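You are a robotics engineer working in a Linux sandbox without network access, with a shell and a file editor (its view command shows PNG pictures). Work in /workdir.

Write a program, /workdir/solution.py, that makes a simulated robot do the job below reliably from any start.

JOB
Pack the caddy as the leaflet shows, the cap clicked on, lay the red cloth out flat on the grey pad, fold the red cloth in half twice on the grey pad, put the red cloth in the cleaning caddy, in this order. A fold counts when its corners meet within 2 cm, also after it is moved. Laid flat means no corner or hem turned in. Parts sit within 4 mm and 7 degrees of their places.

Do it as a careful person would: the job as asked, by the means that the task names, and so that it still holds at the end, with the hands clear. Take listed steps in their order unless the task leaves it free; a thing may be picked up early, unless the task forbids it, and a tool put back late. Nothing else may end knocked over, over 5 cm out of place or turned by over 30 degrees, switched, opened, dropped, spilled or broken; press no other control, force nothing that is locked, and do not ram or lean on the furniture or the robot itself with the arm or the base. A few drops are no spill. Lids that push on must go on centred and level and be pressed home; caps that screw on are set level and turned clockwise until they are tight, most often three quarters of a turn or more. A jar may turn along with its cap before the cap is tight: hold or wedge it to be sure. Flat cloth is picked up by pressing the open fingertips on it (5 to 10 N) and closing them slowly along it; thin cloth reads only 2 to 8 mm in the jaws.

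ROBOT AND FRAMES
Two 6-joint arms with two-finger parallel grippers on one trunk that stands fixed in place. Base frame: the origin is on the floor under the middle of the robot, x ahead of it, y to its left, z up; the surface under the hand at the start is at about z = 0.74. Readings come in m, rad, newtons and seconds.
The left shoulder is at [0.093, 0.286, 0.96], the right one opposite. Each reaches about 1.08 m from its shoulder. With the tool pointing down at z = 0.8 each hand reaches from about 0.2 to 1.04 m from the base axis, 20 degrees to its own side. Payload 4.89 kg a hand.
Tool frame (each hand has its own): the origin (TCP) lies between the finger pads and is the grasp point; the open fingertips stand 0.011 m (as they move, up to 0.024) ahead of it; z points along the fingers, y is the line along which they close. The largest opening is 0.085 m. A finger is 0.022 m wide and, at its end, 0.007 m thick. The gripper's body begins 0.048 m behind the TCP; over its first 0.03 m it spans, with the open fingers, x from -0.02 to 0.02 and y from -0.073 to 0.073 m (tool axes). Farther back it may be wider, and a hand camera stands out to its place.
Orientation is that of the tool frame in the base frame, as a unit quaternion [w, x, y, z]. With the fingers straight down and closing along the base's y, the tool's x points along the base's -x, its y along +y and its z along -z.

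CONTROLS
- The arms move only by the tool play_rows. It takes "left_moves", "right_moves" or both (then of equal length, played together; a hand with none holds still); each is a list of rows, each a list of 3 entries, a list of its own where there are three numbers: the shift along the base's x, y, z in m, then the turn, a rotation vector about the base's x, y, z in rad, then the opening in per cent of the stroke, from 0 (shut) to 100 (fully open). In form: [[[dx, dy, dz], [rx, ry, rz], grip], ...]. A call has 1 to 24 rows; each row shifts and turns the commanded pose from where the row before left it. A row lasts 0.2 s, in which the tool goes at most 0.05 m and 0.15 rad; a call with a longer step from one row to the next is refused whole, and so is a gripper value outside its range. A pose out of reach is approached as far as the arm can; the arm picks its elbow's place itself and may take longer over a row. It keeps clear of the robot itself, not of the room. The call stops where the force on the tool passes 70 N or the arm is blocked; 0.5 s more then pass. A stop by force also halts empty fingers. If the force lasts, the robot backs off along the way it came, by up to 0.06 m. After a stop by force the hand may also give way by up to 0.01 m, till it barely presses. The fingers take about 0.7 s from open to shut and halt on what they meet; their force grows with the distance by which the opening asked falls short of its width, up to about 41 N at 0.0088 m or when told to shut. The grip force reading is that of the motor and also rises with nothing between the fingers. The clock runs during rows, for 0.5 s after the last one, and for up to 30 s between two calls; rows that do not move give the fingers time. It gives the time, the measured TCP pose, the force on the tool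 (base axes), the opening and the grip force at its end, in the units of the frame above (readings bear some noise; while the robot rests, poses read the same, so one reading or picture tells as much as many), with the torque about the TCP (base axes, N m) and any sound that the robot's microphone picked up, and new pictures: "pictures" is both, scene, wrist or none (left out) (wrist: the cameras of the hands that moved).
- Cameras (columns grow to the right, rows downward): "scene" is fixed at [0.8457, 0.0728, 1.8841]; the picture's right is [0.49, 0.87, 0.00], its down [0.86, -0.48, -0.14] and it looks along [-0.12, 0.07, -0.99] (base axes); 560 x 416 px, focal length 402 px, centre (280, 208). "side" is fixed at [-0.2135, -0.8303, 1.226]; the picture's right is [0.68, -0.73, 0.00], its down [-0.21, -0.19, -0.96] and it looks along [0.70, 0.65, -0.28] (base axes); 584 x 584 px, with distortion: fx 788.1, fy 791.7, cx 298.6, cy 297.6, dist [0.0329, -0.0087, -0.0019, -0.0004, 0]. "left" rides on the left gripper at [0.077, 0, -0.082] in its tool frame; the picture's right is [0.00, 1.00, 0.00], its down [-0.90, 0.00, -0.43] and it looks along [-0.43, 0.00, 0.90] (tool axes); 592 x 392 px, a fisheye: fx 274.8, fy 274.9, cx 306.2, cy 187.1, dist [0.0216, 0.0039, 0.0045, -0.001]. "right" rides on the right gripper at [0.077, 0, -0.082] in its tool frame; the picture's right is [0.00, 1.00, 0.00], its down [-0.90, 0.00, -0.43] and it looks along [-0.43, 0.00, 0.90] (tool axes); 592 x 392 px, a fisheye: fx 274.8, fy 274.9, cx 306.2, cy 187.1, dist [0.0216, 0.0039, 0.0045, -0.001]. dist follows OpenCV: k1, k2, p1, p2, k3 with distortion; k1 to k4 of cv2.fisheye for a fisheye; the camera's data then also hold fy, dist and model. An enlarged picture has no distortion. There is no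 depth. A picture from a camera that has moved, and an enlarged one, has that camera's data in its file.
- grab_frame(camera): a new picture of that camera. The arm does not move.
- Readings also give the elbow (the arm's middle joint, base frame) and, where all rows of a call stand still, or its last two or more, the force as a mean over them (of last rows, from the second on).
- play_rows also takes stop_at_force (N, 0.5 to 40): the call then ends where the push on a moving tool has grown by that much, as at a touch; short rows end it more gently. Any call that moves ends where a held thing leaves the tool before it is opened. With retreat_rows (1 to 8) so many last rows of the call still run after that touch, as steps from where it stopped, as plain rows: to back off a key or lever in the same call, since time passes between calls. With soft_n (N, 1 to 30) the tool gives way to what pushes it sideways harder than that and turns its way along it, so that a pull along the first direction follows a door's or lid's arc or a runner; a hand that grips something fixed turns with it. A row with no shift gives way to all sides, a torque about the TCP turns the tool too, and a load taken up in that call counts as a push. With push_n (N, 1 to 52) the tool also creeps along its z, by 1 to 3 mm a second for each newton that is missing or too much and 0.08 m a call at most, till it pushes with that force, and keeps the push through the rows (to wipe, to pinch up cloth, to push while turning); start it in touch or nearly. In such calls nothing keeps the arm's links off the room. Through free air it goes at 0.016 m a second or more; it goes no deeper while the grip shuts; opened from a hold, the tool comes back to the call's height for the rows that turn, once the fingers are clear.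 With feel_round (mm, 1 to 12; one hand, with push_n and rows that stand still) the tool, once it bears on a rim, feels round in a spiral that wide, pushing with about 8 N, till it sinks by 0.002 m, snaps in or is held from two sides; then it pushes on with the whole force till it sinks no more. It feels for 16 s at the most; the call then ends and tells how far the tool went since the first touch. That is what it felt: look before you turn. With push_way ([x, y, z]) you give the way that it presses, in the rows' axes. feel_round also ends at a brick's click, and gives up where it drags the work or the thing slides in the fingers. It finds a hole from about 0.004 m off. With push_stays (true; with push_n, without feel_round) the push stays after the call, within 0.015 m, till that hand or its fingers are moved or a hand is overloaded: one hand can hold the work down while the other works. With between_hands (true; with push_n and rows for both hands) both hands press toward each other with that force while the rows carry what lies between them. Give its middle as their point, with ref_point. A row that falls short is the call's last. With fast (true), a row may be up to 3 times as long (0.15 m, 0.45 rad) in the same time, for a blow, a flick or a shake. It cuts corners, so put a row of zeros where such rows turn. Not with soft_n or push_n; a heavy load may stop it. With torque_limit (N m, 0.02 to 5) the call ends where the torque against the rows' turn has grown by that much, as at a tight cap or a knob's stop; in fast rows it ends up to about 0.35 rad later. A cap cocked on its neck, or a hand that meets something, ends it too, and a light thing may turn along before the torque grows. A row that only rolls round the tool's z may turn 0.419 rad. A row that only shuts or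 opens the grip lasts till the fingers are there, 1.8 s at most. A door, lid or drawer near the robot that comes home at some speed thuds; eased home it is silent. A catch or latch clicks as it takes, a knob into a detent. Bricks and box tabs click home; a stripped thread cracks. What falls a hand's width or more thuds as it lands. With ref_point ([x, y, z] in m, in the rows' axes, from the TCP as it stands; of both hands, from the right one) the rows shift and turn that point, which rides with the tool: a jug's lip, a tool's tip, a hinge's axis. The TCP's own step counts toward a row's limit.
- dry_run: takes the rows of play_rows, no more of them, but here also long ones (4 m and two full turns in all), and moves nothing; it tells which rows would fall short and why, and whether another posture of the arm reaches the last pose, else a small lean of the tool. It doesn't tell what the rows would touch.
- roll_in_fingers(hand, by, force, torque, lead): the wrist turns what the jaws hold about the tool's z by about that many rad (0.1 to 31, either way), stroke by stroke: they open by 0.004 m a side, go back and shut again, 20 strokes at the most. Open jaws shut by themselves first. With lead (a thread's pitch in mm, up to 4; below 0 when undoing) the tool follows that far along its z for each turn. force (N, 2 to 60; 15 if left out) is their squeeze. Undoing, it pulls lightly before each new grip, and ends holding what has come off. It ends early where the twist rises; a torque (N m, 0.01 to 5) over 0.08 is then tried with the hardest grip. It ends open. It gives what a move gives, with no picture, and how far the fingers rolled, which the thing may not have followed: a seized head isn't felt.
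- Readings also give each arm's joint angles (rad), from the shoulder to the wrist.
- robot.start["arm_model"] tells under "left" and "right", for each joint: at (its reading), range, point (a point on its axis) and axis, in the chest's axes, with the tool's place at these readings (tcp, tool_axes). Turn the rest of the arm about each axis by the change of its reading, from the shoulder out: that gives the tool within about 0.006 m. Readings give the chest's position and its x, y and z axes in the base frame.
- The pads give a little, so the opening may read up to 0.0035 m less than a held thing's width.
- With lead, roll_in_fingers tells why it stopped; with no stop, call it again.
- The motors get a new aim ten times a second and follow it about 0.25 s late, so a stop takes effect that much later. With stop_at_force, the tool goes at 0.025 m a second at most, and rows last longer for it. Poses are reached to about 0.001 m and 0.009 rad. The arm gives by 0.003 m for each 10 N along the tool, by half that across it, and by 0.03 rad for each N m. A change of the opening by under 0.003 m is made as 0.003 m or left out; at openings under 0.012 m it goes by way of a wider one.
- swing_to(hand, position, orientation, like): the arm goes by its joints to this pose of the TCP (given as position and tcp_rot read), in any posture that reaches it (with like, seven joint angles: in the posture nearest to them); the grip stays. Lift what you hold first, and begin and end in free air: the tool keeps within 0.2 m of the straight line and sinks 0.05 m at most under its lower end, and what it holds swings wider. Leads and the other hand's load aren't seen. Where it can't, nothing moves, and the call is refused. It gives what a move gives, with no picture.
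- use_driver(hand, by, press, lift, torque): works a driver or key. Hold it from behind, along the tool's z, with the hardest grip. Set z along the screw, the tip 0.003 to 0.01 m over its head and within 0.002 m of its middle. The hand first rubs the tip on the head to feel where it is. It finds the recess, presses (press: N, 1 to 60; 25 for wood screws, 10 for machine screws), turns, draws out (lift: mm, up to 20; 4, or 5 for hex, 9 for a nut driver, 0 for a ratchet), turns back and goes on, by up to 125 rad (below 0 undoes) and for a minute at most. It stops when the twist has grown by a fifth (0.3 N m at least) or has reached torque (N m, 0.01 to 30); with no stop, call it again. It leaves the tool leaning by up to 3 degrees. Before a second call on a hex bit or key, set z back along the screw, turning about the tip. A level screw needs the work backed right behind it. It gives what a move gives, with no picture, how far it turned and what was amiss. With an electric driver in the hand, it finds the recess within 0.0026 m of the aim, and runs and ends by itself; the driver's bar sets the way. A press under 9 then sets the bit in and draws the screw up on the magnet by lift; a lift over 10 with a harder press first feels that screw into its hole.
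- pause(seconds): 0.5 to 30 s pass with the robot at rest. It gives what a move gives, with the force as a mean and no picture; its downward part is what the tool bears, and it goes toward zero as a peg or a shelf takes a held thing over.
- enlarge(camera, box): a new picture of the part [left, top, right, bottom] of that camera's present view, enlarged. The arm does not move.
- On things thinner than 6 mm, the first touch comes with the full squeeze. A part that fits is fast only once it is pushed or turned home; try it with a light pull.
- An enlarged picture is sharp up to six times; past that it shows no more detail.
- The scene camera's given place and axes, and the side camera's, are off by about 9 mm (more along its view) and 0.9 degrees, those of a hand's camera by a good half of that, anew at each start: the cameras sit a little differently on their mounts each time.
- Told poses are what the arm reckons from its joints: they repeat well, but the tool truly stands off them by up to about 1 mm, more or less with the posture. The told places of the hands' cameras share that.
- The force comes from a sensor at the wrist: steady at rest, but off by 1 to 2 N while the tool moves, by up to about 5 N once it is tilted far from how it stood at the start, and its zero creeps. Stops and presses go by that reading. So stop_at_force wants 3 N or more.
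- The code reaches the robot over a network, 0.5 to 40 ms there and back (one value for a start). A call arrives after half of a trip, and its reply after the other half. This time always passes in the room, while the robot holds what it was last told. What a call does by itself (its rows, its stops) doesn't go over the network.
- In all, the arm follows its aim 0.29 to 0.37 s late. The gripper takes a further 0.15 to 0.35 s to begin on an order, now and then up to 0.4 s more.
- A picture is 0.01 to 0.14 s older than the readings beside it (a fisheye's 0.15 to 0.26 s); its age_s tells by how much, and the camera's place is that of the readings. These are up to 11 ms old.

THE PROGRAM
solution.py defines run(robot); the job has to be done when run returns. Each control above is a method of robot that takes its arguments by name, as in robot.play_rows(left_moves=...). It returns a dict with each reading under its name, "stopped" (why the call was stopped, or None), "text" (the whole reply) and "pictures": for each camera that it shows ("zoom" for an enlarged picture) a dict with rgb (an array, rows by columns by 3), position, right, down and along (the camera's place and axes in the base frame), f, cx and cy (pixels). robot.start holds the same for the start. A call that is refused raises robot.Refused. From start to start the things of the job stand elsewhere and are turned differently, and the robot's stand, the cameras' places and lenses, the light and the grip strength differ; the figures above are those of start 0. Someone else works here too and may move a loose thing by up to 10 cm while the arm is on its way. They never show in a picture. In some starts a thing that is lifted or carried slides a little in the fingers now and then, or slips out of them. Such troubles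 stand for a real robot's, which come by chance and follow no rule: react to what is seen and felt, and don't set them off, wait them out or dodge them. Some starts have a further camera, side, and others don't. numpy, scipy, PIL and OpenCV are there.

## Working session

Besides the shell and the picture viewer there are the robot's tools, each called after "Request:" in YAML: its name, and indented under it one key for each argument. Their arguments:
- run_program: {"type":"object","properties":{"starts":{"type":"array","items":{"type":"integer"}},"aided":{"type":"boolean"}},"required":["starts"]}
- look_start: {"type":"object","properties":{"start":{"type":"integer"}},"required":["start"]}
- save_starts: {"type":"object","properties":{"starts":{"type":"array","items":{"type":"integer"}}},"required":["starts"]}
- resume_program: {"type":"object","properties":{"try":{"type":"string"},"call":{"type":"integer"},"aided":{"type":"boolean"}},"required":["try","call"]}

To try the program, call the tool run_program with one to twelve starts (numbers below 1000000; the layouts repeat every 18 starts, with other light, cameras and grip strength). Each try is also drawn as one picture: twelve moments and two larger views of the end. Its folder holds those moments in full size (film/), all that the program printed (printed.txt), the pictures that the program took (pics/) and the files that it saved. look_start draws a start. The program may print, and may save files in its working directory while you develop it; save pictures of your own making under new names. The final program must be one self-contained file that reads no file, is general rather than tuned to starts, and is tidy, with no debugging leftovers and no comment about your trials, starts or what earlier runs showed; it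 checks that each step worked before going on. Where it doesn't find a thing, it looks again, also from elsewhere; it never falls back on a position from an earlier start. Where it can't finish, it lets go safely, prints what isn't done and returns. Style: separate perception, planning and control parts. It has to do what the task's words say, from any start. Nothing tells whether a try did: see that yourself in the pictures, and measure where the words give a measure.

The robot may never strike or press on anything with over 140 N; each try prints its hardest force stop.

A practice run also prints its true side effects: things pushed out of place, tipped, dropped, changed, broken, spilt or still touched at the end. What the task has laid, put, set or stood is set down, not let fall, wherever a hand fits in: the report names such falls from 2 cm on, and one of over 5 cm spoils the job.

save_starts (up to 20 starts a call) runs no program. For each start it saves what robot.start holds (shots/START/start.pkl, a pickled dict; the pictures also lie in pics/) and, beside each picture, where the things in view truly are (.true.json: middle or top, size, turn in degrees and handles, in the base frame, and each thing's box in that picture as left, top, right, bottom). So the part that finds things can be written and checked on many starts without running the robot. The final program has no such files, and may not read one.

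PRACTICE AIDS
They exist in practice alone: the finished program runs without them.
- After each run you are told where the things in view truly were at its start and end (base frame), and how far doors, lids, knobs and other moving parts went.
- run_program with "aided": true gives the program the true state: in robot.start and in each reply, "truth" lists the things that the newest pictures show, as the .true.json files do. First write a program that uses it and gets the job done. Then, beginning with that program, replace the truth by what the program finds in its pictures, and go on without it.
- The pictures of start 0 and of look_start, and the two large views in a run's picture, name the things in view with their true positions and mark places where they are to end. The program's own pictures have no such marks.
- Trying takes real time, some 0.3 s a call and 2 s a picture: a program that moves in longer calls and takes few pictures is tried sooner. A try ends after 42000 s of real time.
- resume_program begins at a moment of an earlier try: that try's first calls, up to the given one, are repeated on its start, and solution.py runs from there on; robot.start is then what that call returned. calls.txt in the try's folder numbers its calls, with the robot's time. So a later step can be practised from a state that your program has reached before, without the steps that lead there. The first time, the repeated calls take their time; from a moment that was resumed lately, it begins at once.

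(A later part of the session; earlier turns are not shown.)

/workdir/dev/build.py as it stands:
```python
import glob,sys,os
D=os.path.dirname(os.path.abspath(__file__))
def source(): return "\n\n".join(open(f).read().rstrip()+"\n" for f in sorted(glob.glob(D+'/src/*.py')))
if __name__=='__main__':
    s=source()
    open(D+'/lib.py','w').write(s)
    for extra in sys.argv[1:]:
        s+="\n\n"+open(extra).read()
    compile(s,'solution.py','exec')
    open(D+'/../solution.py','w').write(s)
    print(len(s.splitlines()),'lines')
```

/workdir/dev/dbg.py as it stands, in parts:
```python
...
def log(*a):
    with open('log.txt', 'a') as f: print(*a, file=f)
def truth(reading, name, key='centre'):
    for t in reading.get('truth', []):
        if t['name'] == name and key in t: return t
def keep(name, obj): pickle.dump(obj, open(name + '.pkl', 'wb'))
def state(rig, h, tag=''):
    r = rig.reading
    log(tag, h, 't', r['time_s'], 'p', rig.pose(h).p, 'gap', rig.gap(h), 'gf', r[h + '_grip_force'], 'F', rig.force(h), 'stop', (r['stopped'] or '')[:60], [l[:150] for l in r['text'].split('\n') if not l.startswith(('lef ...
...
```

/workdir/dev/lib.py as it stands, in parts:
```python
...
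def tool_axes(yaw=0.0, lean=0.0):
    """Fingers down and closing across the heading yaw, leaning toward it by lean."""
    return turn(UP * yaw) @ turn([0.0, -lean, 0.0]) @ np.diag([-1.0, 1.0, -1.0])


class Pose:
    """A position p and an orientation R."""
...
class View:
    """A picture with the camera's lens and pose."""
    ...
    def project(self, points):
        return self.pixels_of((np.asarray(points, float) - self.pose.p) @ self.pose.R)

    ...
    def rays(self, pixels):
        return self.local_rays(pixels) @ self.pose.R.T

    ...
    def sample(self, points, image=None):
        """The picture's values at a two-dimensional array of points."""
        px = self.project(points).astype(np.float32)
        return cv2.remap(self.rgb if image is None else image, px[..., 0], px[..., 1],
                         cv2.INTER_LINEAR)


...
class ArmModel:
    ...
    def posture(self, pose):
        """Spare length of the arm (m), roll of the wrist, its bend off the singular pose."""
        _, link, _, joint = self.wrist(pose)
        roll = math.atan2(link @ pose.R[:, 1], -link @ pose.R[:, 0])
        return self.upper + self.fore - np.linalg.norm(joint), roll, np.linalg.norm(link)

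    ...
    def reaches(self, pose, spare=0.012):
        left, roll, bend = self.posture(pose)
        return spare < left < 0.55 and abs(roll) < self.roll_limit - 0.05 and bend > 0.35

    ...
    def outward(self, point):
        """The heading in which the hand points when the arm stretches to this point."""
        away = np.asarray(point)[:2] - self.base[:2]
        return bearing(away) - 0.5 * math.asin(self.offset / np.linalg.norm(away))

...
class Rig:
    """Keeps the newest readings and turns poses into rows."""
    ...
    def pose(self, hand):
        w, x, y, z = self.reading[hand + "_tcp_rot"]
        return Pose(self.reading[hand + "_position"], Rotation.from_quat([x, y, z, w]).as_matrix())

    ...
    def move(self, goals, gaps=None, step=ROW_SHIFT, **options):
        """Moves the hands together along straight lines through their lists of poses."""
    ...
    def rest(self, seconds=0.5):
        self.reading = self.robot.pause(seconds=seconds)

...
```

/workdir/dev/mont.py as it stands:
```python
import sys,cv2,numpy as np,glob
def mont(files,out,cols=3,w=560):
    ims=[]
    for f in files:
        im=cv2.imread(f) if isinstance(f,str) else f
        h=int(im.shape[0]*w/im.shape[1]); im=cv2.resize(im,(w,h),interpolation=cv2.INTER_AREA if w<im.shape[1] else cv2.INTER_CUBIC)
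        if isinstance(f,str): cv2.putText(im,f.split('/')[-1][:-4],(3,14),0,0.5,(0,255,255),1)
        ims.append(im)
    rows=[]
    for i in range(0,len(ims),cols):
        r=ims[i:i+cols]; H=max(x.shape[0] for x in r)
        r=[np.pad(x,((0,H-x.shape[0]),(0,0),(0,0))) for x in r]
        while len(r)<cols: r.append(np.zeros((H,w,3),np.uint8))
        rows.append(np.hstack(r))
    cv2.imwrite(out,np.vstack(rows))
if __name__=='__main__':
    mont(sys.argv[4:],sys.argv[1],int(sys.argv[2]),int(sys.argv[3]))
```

View /workdir/v/a.png

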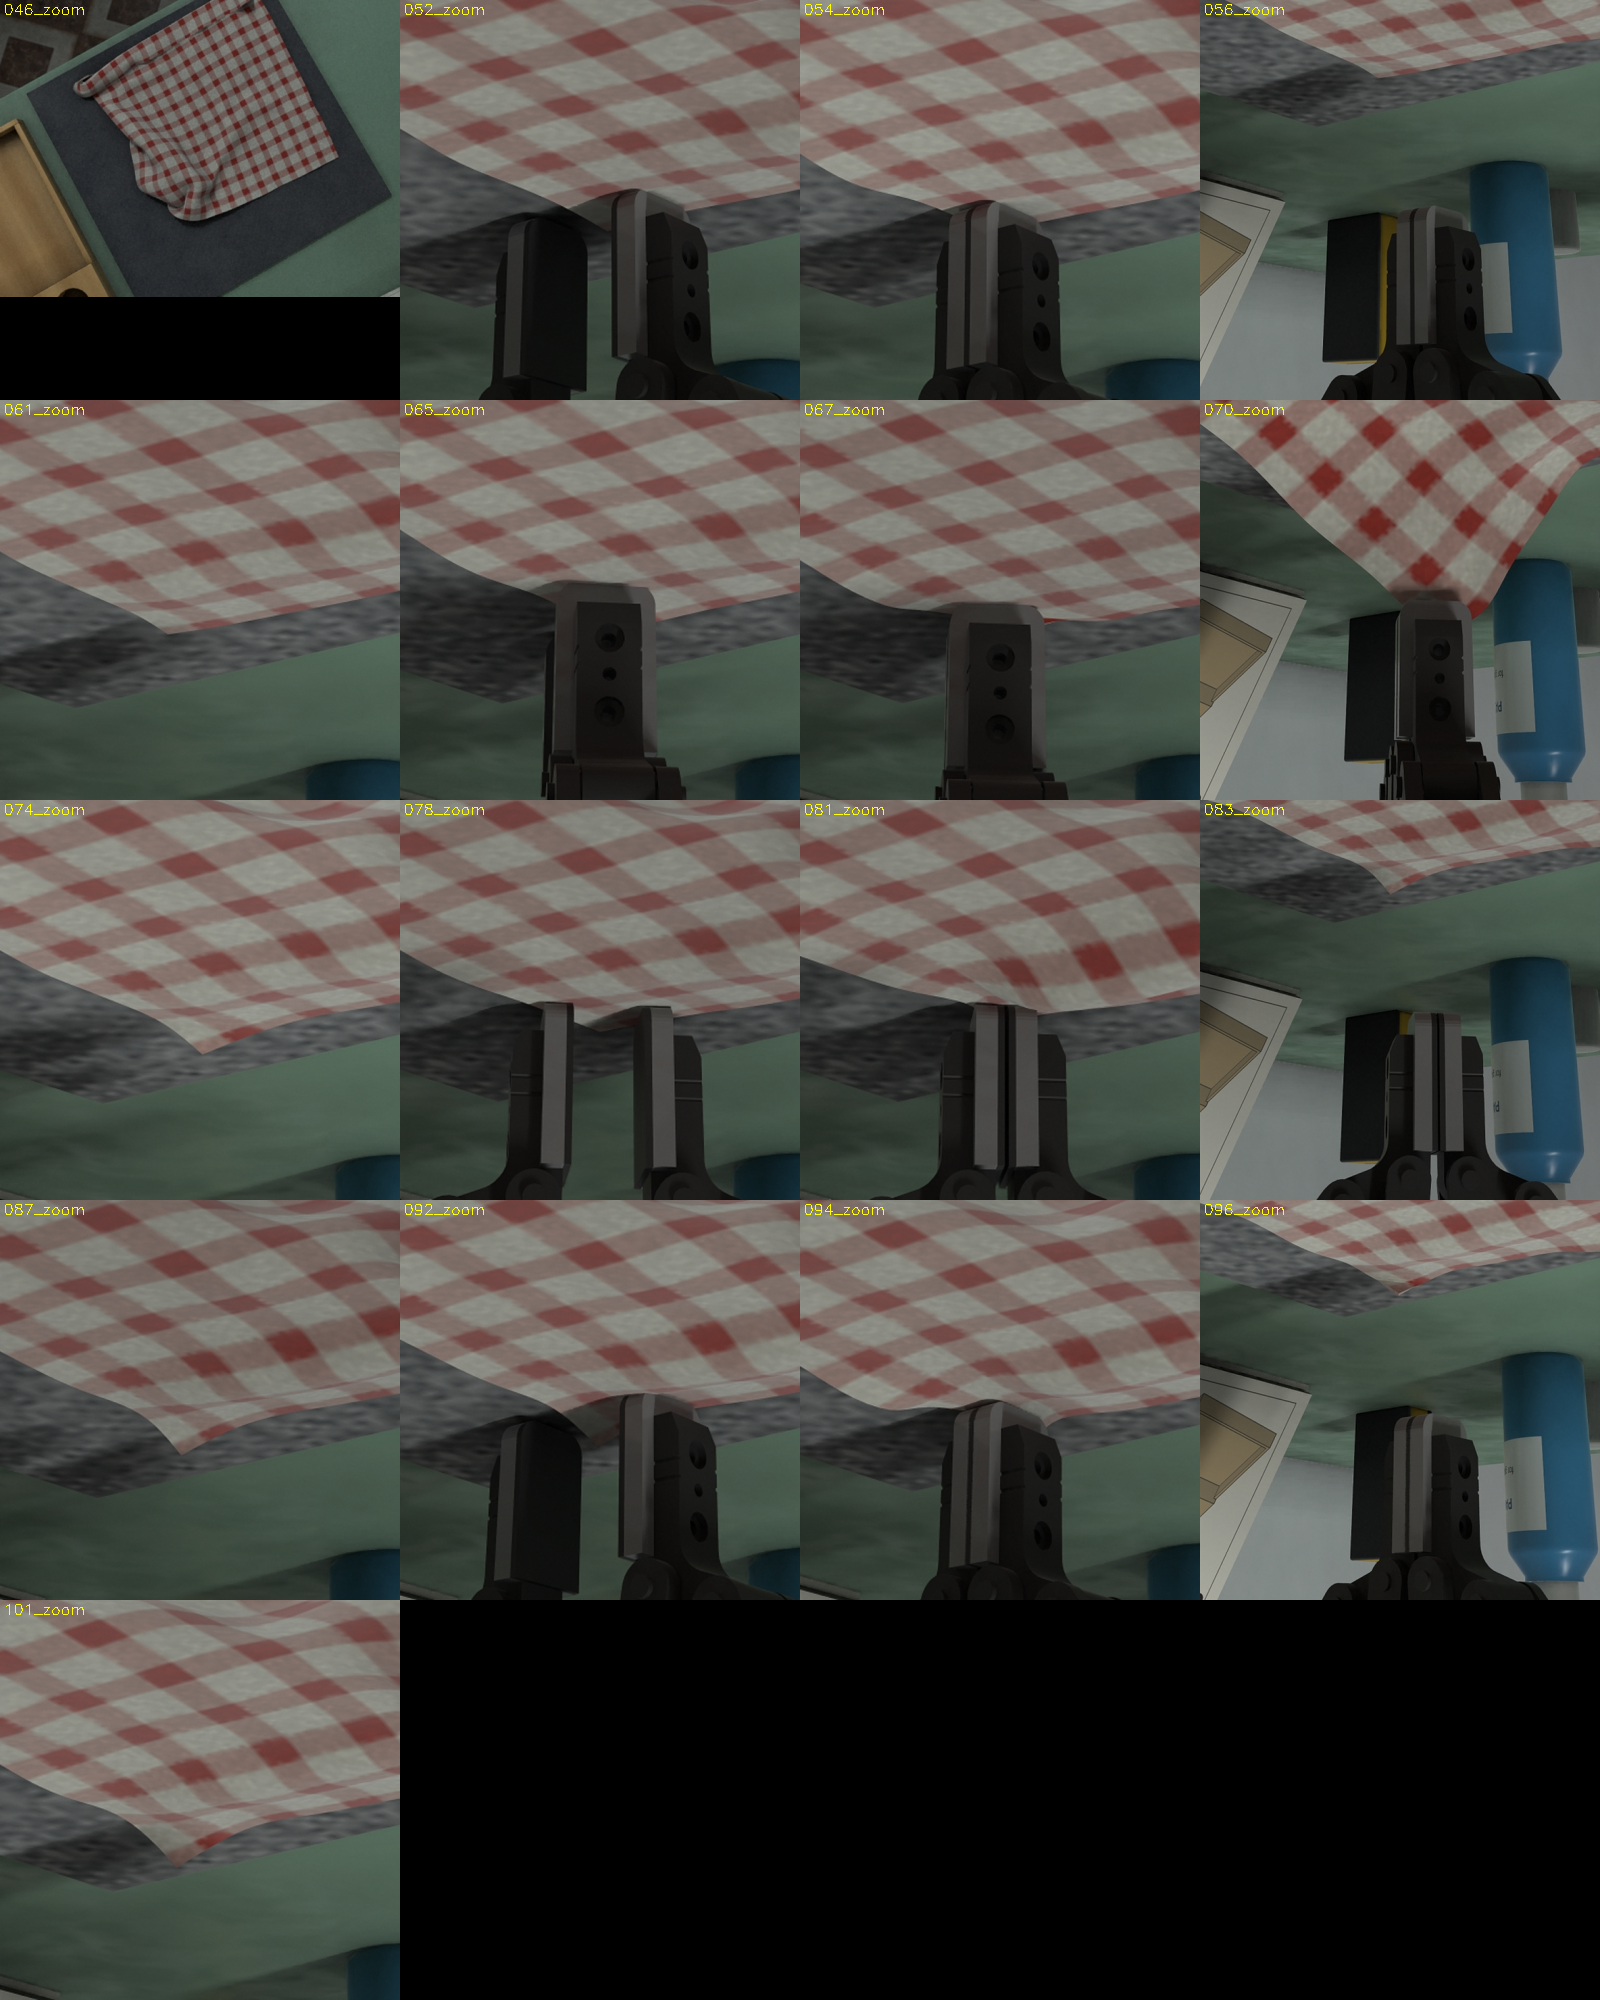

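```bash
cd /workdir/dev; cat > e6.py <<'EOF'
def look_pose(target, dist, yaw, lean):
    R = tool_axes(yaw, lean)
    along = R @ np.array([-0.4302, 0, 0.9027])
    return Pose(np.array(target) - dist * along - R @ np.array([0.077, 0, -0.082]), R)
def run(robot):
    t0=time.time()
    rig=Rig(robot); D={'start':robot.start}
    pad=np.array(truth(robot.start,'grey pad','top')['top']); px,py,pz=pad
    park={h:Pose([0.45,s*0.5,1.05],tool_axes()) for h,s in S}
    rig.move(park); rig.rest()
    D['scene']=robot.grab_frame(camera='scene')
    v=View(D['scene']['pictures']['scene'])
    for name,p,size in (('pad',pad,0.5),('parts',pad+[0.1,0.35,0.03],0.5),('caddy',pad+[0,-0.31,0.02],0.42)):
        c=v.project(p); half=size/2/np.linalg.norm(p-v.pose.p)*v.f[0]
        D['scene_'+name]=robot.enlarge(camera='scene',box=[int(max(c[0]-half*1.34,0)),int(max(c[1]-half,0)),int(min(c[0]+half*1.34,560)),int(min(c[1]+half,416))])
    for h,s in S:
        o=rig.arms[h].outward(pad)
        for k,(yaw,lean,dist,off) in enumerate(((0,-0.1,0.40,0),(1.5,-0.2,0.38,0),(-1.5,-0.2,0.38,0),(0,0.45,0.36,0.03),(s*2.6,-0.5,0.38,-0.05))):
            q=look_pose(pad+[off,0,0],dist,o+yaw,lean)
            ok=rig.arms[h].reaches(q); log(h,k,q.p,rig.arms[h].posture(q),ok)
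            if not ok: continue
            try:
                if k in (2,4): rig.move({h:Pose([0.6,py+s*0.1,1.03],tool_axes(o,0))})
                rig.move({h:q}); rig.rest()
            except Trouble as e: log(e); continue
            state(rig,h)
            D[h+str(k)]=robot.grab_frame(camera=h)
            if k==0: D[h+'z']=robot.enlarge(camera=h,box=[150,30,460,340])
        rig.move({h:Pose([0.6,py+s*0.1,1.03],tool_axes(o,0))})
        if h=='right':
            c=pad+[0.09,-0.31,0.038]
            for k,(yaw,lean,dist) in enumerate(((0,-0.2,0.25),(1.5,-0.1,0.25),(-1.5,-0.1,0.25),(0,0.3,0.25))):
                q=look_pose(c,dist,yaw,lean)
                try: rig.move({h:[Pose([0.75,c[1],0.97],tool_axes()),q]}); rig.rest()
                except Trouble as e: log(e); continue
                D['cad'+str(k)]=robot.enlarge(camera=h,box=[166,47,446,327])
                D['cadraw'+str(k)]=robot.grab_frame(camera=h)
            rig.move({h:Pose([0.75,c[1],0.97],tool_axes())})
        else:
            for n in ('mister bottle','felt eraser','mister cap','dusting brush'):
                c=np.array(truth(robot.start,n)['centre'])
                for k,(yaw,lean) in enumerate(((0.5,0.15),(-0.7,0.25))):
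                    q=look_pose(c,0.28,yaw,lean)
                    try: rig.move({h:q}); rig.rest()
                    except Trouble as e: log(e); continue
                    D[n+str(k)]=robot.enlarge(camera=h,box=[226,107,386,267])
        rig.move({h:park[h]})
    keep('D',D)
    log(time.time()-t0)
EOF
python3 build.py dbg.py x_cloth.py e6.py; cat > /tmp/t.py <<'EOF'
import sys; sys.path.insert(0,'/workdir/dev')
from lib import *
import json
def load(p):
    d=json.load(open(p+'.json')); d['rgb']=cv2.imread(p+'.png')[...,::-1].copy(); return View(d)
for a,b in (('003_start1/pics/002_right','003_start1/pics/003_zoom'),('003_start1/pics/013_left','003_start1/pics/014_zoom'),('002_start1/pics/000_scene','002_start1/pics/001_zoom'),('002_start1/pics/000_scene','002_start1/pics/006_zoom')):
    raw,z=load('/workdir/runs/'+a),load('/workdir/runs/'+b)
    H,W=z.rgb.shape[:2]; g=np.stack(np.meshgrid(np.arange(W),np.arange(H)),-1).astype(float)
    w=raw.sample(z.pose.p+z.rays(g))
    A=cv2.GaussianBlur(cv2.cvtColor(w,7).astype(np.float32),(0,0),2);B=cv2.GaussianBlur(cv2.cvtColor(z.rgb,7).astype(np.float32),(0,0),2)
    M=np.eye(2,3,dtype=np.float32); _,M=cv2.findTransformECC(A,B,M,cv2.MOTION_AFFINE)
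    print(z.f/raw.f, (M@[W/2,H/2,1]-[W/2,H/2])/(z.f/raw.f), M[:,:2].ravel())
EOF
python3 /tmp/t.py
```

```text
481 lines
[1.92612809 1.92542743] [ 0.51528682 -0.73158304] [ 0.999115   -0.00305556  0.00126796  1.0056221 ]
[1.5713246 1.570753 ] [ 0.07239959 -0.05658448] [ 9.9844950e-01 -4.4377497e-04 -1.0025450e-03  9.9902964e-01]
[2.68381452 2.68381452] [-0.01937322 -0.00409506] [9.9946773e-01 5.0166872e-04 6.9702999e-04 9.9786484e-01]
[2.44689414 2.44689414] [-0.03687398 -0.0366022 ] [ 9.9915844e-01 -8.3886291e-04 -5.9876259e-04  9.9993205e-01]
```

Request:
run_program:
  starts: [1,5,11,18,22,35]
  aided: true

```text
start 1: the program ran to its end; ended at 102 s after 76 calls; force stops 0; side effects: none; picture: runs/008_start1/film.png
truly, at the start (base frame, m): mister bottle middle [0.873, 0.126, 0.803], turned -28.0 degrees; felt eraser middle [0.895, 0.226, 0.782], turned 117.0 degrees; dusting brush middle [0.643, 0.143, 0.748], turned -9.0 degrees; mister cap middle [1.01, 0.216, 0.756], turned -95.0 degrees; red cloth middle [0.766, 0.156, 0.76], its own corners [[0.742, 0.245, 0.741], [0.815, 0.197, 0.743], [0.712, 0.036, 0.746], [0.723, 0.21, 0.745]], 25% lying open; grey pad top [0.78, -0.135, 0.744], turned -90.0 degrees; cleaning caddy top [0.739, -0.445, 0.746], turned -90.0 degrees; cleaning caddy middle [0.77, -0.445, 0.761], turned -90.0 degrees
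truly, at the end (base frame, m): mister bottle middle [0.873, 0.126, 0.803], turned -28.0 degrees; felt eraser middle [0.895, 0.226, 0.782], turned 117.0 degrees; dusting brush middle [0.643, 0.143, 0.748], turned -9.0 degrees; mister cap middle [1.01, 0.216, 0.756], turned -95.0 degrees; red cloth middle [0.766, 0.156, 0.76], its own corners [[0.742, 0.245, 0.741], [0.815, 0.197, 0.743], [0.712, 0.036, 0.746], [0.723, 0.21, 0.745]], 25% lying open; grey pad top [0.78, -0.135, 0.744], turned -90.0 degrees; cleaning caddy top [0.739, -0.445, 0.746], turned -90.0 degrees

start 5: the program ran to its end; ended at 100 s after 72 calls; force stops 0; side effects: none; picture: runs/008_start5/film.png
truly, at the start (base frame, m): mister bottle middle [0.967, 0.272, 0.803], turned -65.0 degrees; felt eraser middle [0.939, 0.184, 0.782], turned 85.0 degrees; dusting brush middle [0.707, 0.253, 0.748], turned -3.0 degrees; mister cap middle [0.895, 0.136, 0.756], turned 79.0 degrees; red cloth middle [0.798, 0.196, 0.758], its own corners [[0.782, 0.296, 0.741], [0.85, 0.235, 0.748], [0.751, 0.074, 0.745], [0.76, 0.241, 0.743]], 24% lying open; grey pad top [0.83, -0.085, 0.744], turned -90.0 degrees; cleaning caddy top [0.789, -0.395, 0.746], turned -90.0 degrees; cleaning caddy middle [0.82, -0.395, 0.761], turned -90.0 degrees
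truly, at the end (base frame, m): mister bottle middle [0.967, 0.272, 0.803], turned -65.0 degrees; felt eraser middle [0.939, 0.184, 0.782], turned 85.0 degrees; dusting brush middle [0.707, 0.253, 0.748], turned -3.0 degrees; mister cap middle [0.895, 0.136, 0.756], turned 79.0 degrees; red cloth middle [0.798, 0.196, 0.758], its own corners [[0.782, 0.296, 0.741], [0.85, 0.235, 0.748], [0.751, 0.074, 0.745], [0.76, 0.241, 0.743]], 24% lying open; grey pad top [0.83, -0.085, 0.744], turned -90.0 degrees; cleaning caddy top [0.789, -0.395, 0.746], turned -90.0 degrees

start 11: the program ran to its end; ended at 108 s after 80 calls; force stops 0; side effects: none; picture: runs/008_start11/film.png
truly, at the start (base frame, m): mister bottle middle [0.923, 0.381, 0.803], turned -102.0 degrees; felt eraser middle [0.848, 0.353, 0.782], turned -20.0 degrees; dusting brush middle [0.648, 0.343, 0.748], turned 10.0 degrees; mister cap middle [0.951, 0.454, 0.756], turned 2.0 degrees; red cloth middle [0.761, 0.42, 0.761], its own corners [[0.736, 0.497, 0.741], [0.81, 0.466, 0.748], [0.704, 0.312, 0.741], [0.726, 0.472, 0.756]], 24% lying open; grey pad top [0.78, 0.065, 0.744], turned -90.0 degrees; cleaning caddy top [0.739, -0.245, 0.746], turned -90.0 degrees; cleaning caddy middle [0.77, -0.245, 0.761], turned -90.0 degrees
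truly, at the end (base frame, m): mister bottle middle [0.923, 0.381, 0.803], turned -102.0 degrees; felt eraser middle [0.848, 0.353, 0.782], turned -20.0 degrees; dusting brush middle [0.648, 0.343, 0.748], turned 10.0 degrees; mister cap middle [0.951, 0.454, 0.756], turned 2.0 degrees; red cloth middle [0.761, 0.42, 0.761], its own corners [[0.736, 0.497, 0.741], [0.81, 0.466, 0.748], [0.704, 0.312, 0.741], [0.726, 0.472, 0.756]], 24% lying open; grey pad top [0.78, 0.065, 0.744], turned -90.0 degrees; cleaning caddy top [0.739, -0.245, 0.746], turned -90.0 degrees

start 18: the program ran to its end; ended at 110 s after 81 calls; force stops 0; side effects: none; picture: runs/008_start18/film.png
truly, at the start (base frame, m): mister bottle middle [0.941, 0.324, 0.803], turned 94.0 degrees; felt eraser middle [1.09, 0.382, 0.782], turned -89.0 degrees; dusting brush middle [0.65, 0.346, 0.748], turned 19.0 degrees; mister cap middle [0.953, 0.391, 0.756], turned -151.0 degrees; red cloth middle [0.791, 0.266, 0.763], its own corners [[0.757, 0.362, 0.745], [0.829, 0.303, 0.746], [0.745, 0.141, 0.745], [0.738, 0.3, 0.745]], 21% lying open; grey pad top [0.78, 0.015, 0.744], turned -90.0 degrees; cleaning caddy top [0.739, -0.295, 0.746], turned -90.0 degrees
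truly, at the end (base frame, m): mister bottle middle [0.941, 0.324, 0.803], turned 94.0 degrees; felt eraser middle [1.09, 0.382, 0.782], turned -89.0 degrees; dusting brush middle [0.65, 0.346, 0.748], turned 19.0 degrees; mister cap middle [0.953, 0.391, 0.756], turned -151.0 degrees; red cloth middle [0.791, 0.266, 0.763], its own corners [[0.757, 0.362, 0.745], [0.829, 0.303, 0.746], [0.745, 0.141, 0.745], [0.738, 0.3, 0.745]], 21% lying open; grey pad top [0.78, 0.015, 0.744], turned -90.0 degrees; cleaning caddy top [0.739, -0.295, 0.746], turned -90.0 degrees

start 22: the program ran to its end; ended at 118 s after 87 calls; force stops 0; side effects: none; picture: runs/008_start22/film.png
truly, at the start (base frame, m): mister bottle middle [0.999, 0.258, 0.803], turned 115.0 degrees; felt eraser middle [0.88, 0.371, 0.782], turned 124.0 degrees; dusting brush middle [0.647, 0.316, 0.748], turned 2.0 degrees; mister cap middle [0.874, 0.462, 0.756], turned 97.0 degrees; red cloth middle [0.792, 0.27, 0.763], its own corners [[0.771, 0.365, 0.745], [0.838, 0.308, 0.743], [0.728, 0.152, 0.745], [0.765, 0.315, 0.785]], 16% lying open; grey pad top [0.78, 0.015, 0.744], turned -90.0 degrees; cleaning caddy top [0.739, -0.295, 0.746], turned -90.0 degrees; cleaning caddy middle [0.77, -0.295, 0.761], turned -90.0 degrees
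truly, at the end (base frame, m): mister bottle middle [0.999, 0.258, 0.803], turned 115.0 degrees; felt eraser middle [0.88, 0.371, 0.782], turned 124.0 degrees; dusting brush middle [0.647, 0.316, 0.748], turned 2.0 degrees; mister cap middle [0.874, 0.462, 0.756], turned 97.0 degrees; red cloth middle [0.792, 0.27, 0.763], its own corners [[0.771, 0.365, 0.745], [0.838, 0.308, 0.743], [0.728, 0.152, 0.745], [0.765, 0.315, 0.785]], 16% lying open; grey pad top [0.78, 0.015, 0.744], turned -90.0 degrees; cleaning caddy top [0.739, -0.295, 0.746], turned -90.0 degrees

start 35: the program ran to its end; ended at 82 s after 62 calls; force stops 0; side effects: none; picture: runs/008_start35/film.png
truly, at the start (base frame, m): mister bottle middle [0.934, 0.249, 0.803], turned 88.0 degrees; felt eraser middle [0.935, 0.324, 0.782], turned 151.0 degrees; dusting brush middle [0.71, 0.229, 0.748], turned -12.0 degrees; mister cap middle [1.045, 0.284, 0.756], turned 84.0 degrees; red cloth middle [0.838, 0.253, 0.76], its own corners [[0.816, 0.359, 0.744], [0.872, 0.284, 0.748], [0.784, 0.141, 0.745], [0.799, 0.302, 0.755]], 22% lying open; grey pad top [0.83, -0.035, 0.744], turned -90.0 degrees; cleaning caddy top [0.789, -0.345, 0.746], turned -90.0 degrees; cleaning caddy middle [0.82, -0.345, 0.761], turned -90.0 degrees
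truly, at the end (base frame, m): mister bottle middle [0.934, 0.249, 0.803], turned 88.0 degrees; felt eraser middle [0.935, 0.324, 0.782], turned 151.0 degrees; dusting brush middle [0.71, 0.229, 0.748], turned -12.0 degrees; mister cap middle [1.045, 0.284, 0.756], turned 84.0 degrees; red cloth middle [0.838, 0.253, 0.76], its own corners [[0.816, 0.359, 0.744], [0.872, 0.284, 0.748], [0.784, 0.141, 0.745], [0.799, 0.302, 0.755]], 22% lying open; grey pad top [0.83, -0.035, 0.744], turned -90.0 degrees; cleaning caddy top [0.789, -0.345, 0.746], turned -90.0 degrees
```

```bash
cd /workdir; tail -qn1 runs/008_*/log.txt; cut -c1-110 runs/008_start18/log.txt | grep -v ' t ' | head -16; cat > dev/tools.py <<'EOF'
import sys,pickle,json,glob; sys.path.insert(0,'/workdir/dev')
from lib import *
from mont import mont
np.set_printoptions(precision=4, suppress=True, linewidth=150)
def loadpic(p):
    p=p[:-4] if p.endswith('.png') else p
    d=json.load(open(p+'.json')); d['rgb']=cv2.imread(p+'.png')[...,::-1].copy(); return d
def pic(r): return next(iter(r['pictures'].values()))
def DD(s): return pickle.load(open(f'/workdir/runs/008_start{s}/D.pkl','rb'))
def truth(reading, name, key='centre'):
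    for t in reading.get('truth', []):
        if t['name'] == name and key in t: return t
def show(ims,cols=3,w=560,out='/workdir/v/a.png'): mont([np.ascontiguousarray(i[...,::-1]) if i.ndim==3 else cv2.cvtColor(i,cv2.COLOR_GRAY2BGR) for i in ims],out,cols,w)
EOF
cd dev; python3 -c "
from tools import *
D=DD(22)
show([pic(D[k])['rgb'] for k in ['scene','left0','left1','left2','left3','left4','right0','right3','cadraw0','scene_pad','scene_parts','scene_caddy'] if k in D],4,480)
for s in (1,5,11,18,22,35): print(list(DD(s)['start']['pictures']), pic(DD(s)['scene'])['position'],pic(DD(s)['scene'])['f'],pic(DD(s)['left0'])['f'],pic(DD(s)['left0'])['dist'],pic(DD(s)['left0'])['rgb'].shape)
"
```

```text
149.96642017364502
171.37073683738708
167.22777676582336
178.86257600784302
113.77709341049194
151.4618935585022
left 0 [0.7194 0.0429 1.0312] (np.float64(0.0713452528614199), 0.08551238982716428, np.float64(0.9999632846719
left 1 [ 0.7642 -0.0138  1.017 ] (np.float64(0.042395225142515036), -1.3967388728645644, np.float64(0.98064716
left 2 [0.7916 0.0458 1.017 ] (np.float64(0.04139577693470908), 1.5626739675569041, np.float64(0.9800678538184
left 3 [0.6503 0.0884 0.9289] (np.float64(0.32940021079979603), 0.12680966312178604, np.float64(0.998139090623
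left 4 [0.7023 0.0557 1.0145] (np.float64(0.2401545231878529), -2.4569844421713567, np.float64(0.9451871376495
the left hand cannot reach along its path
the left hand cannot reach along its path
right 0 [ 0.7203 -0.0148  1.0312] (np.float64(0.05729945148189142), -0.08389636322786259, np.float64(0.9999646
right 1 [ 0.7926 -0.0154  1.017 ] (np.float64(0.02702195223267967), -1.5615493173102837, np.float64(0.98006823
right 2 [0.7632 0.0433 1.017 ] (np.float64(0.028031296538946315), 1.3985798411969397, np.float64(0.98063505976
right 3 [ 0.6528 -0.0636  0.9289] (np.float64(0.3148154604205776), -0.12495057277896311, np.float64(0.99819282
right 4 [ 0.7036 -0.0266  1.0145] (np.float64(0.2250088660222348), 2.4642500002505594, np.float64(0.9460840125
167.22777676582336Traceback (most recent call last):
  File "<string>", line 5, in <module>
    for s in (1,5,11,18,22,35): print(list(DD(s)['start']['pictures']), pic(DD(s)['scene'])['position'],pic(DD(s)['scene'])['f'],pic(DD(s)['left0'])['f'],pic(DD(s)['left0'])['dist'],pic(DD(s)['left0'])['rgb'].shape)
                                                                                                                                     ~~~~~^^^^^^^^^
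KeyError: 'left0'
```

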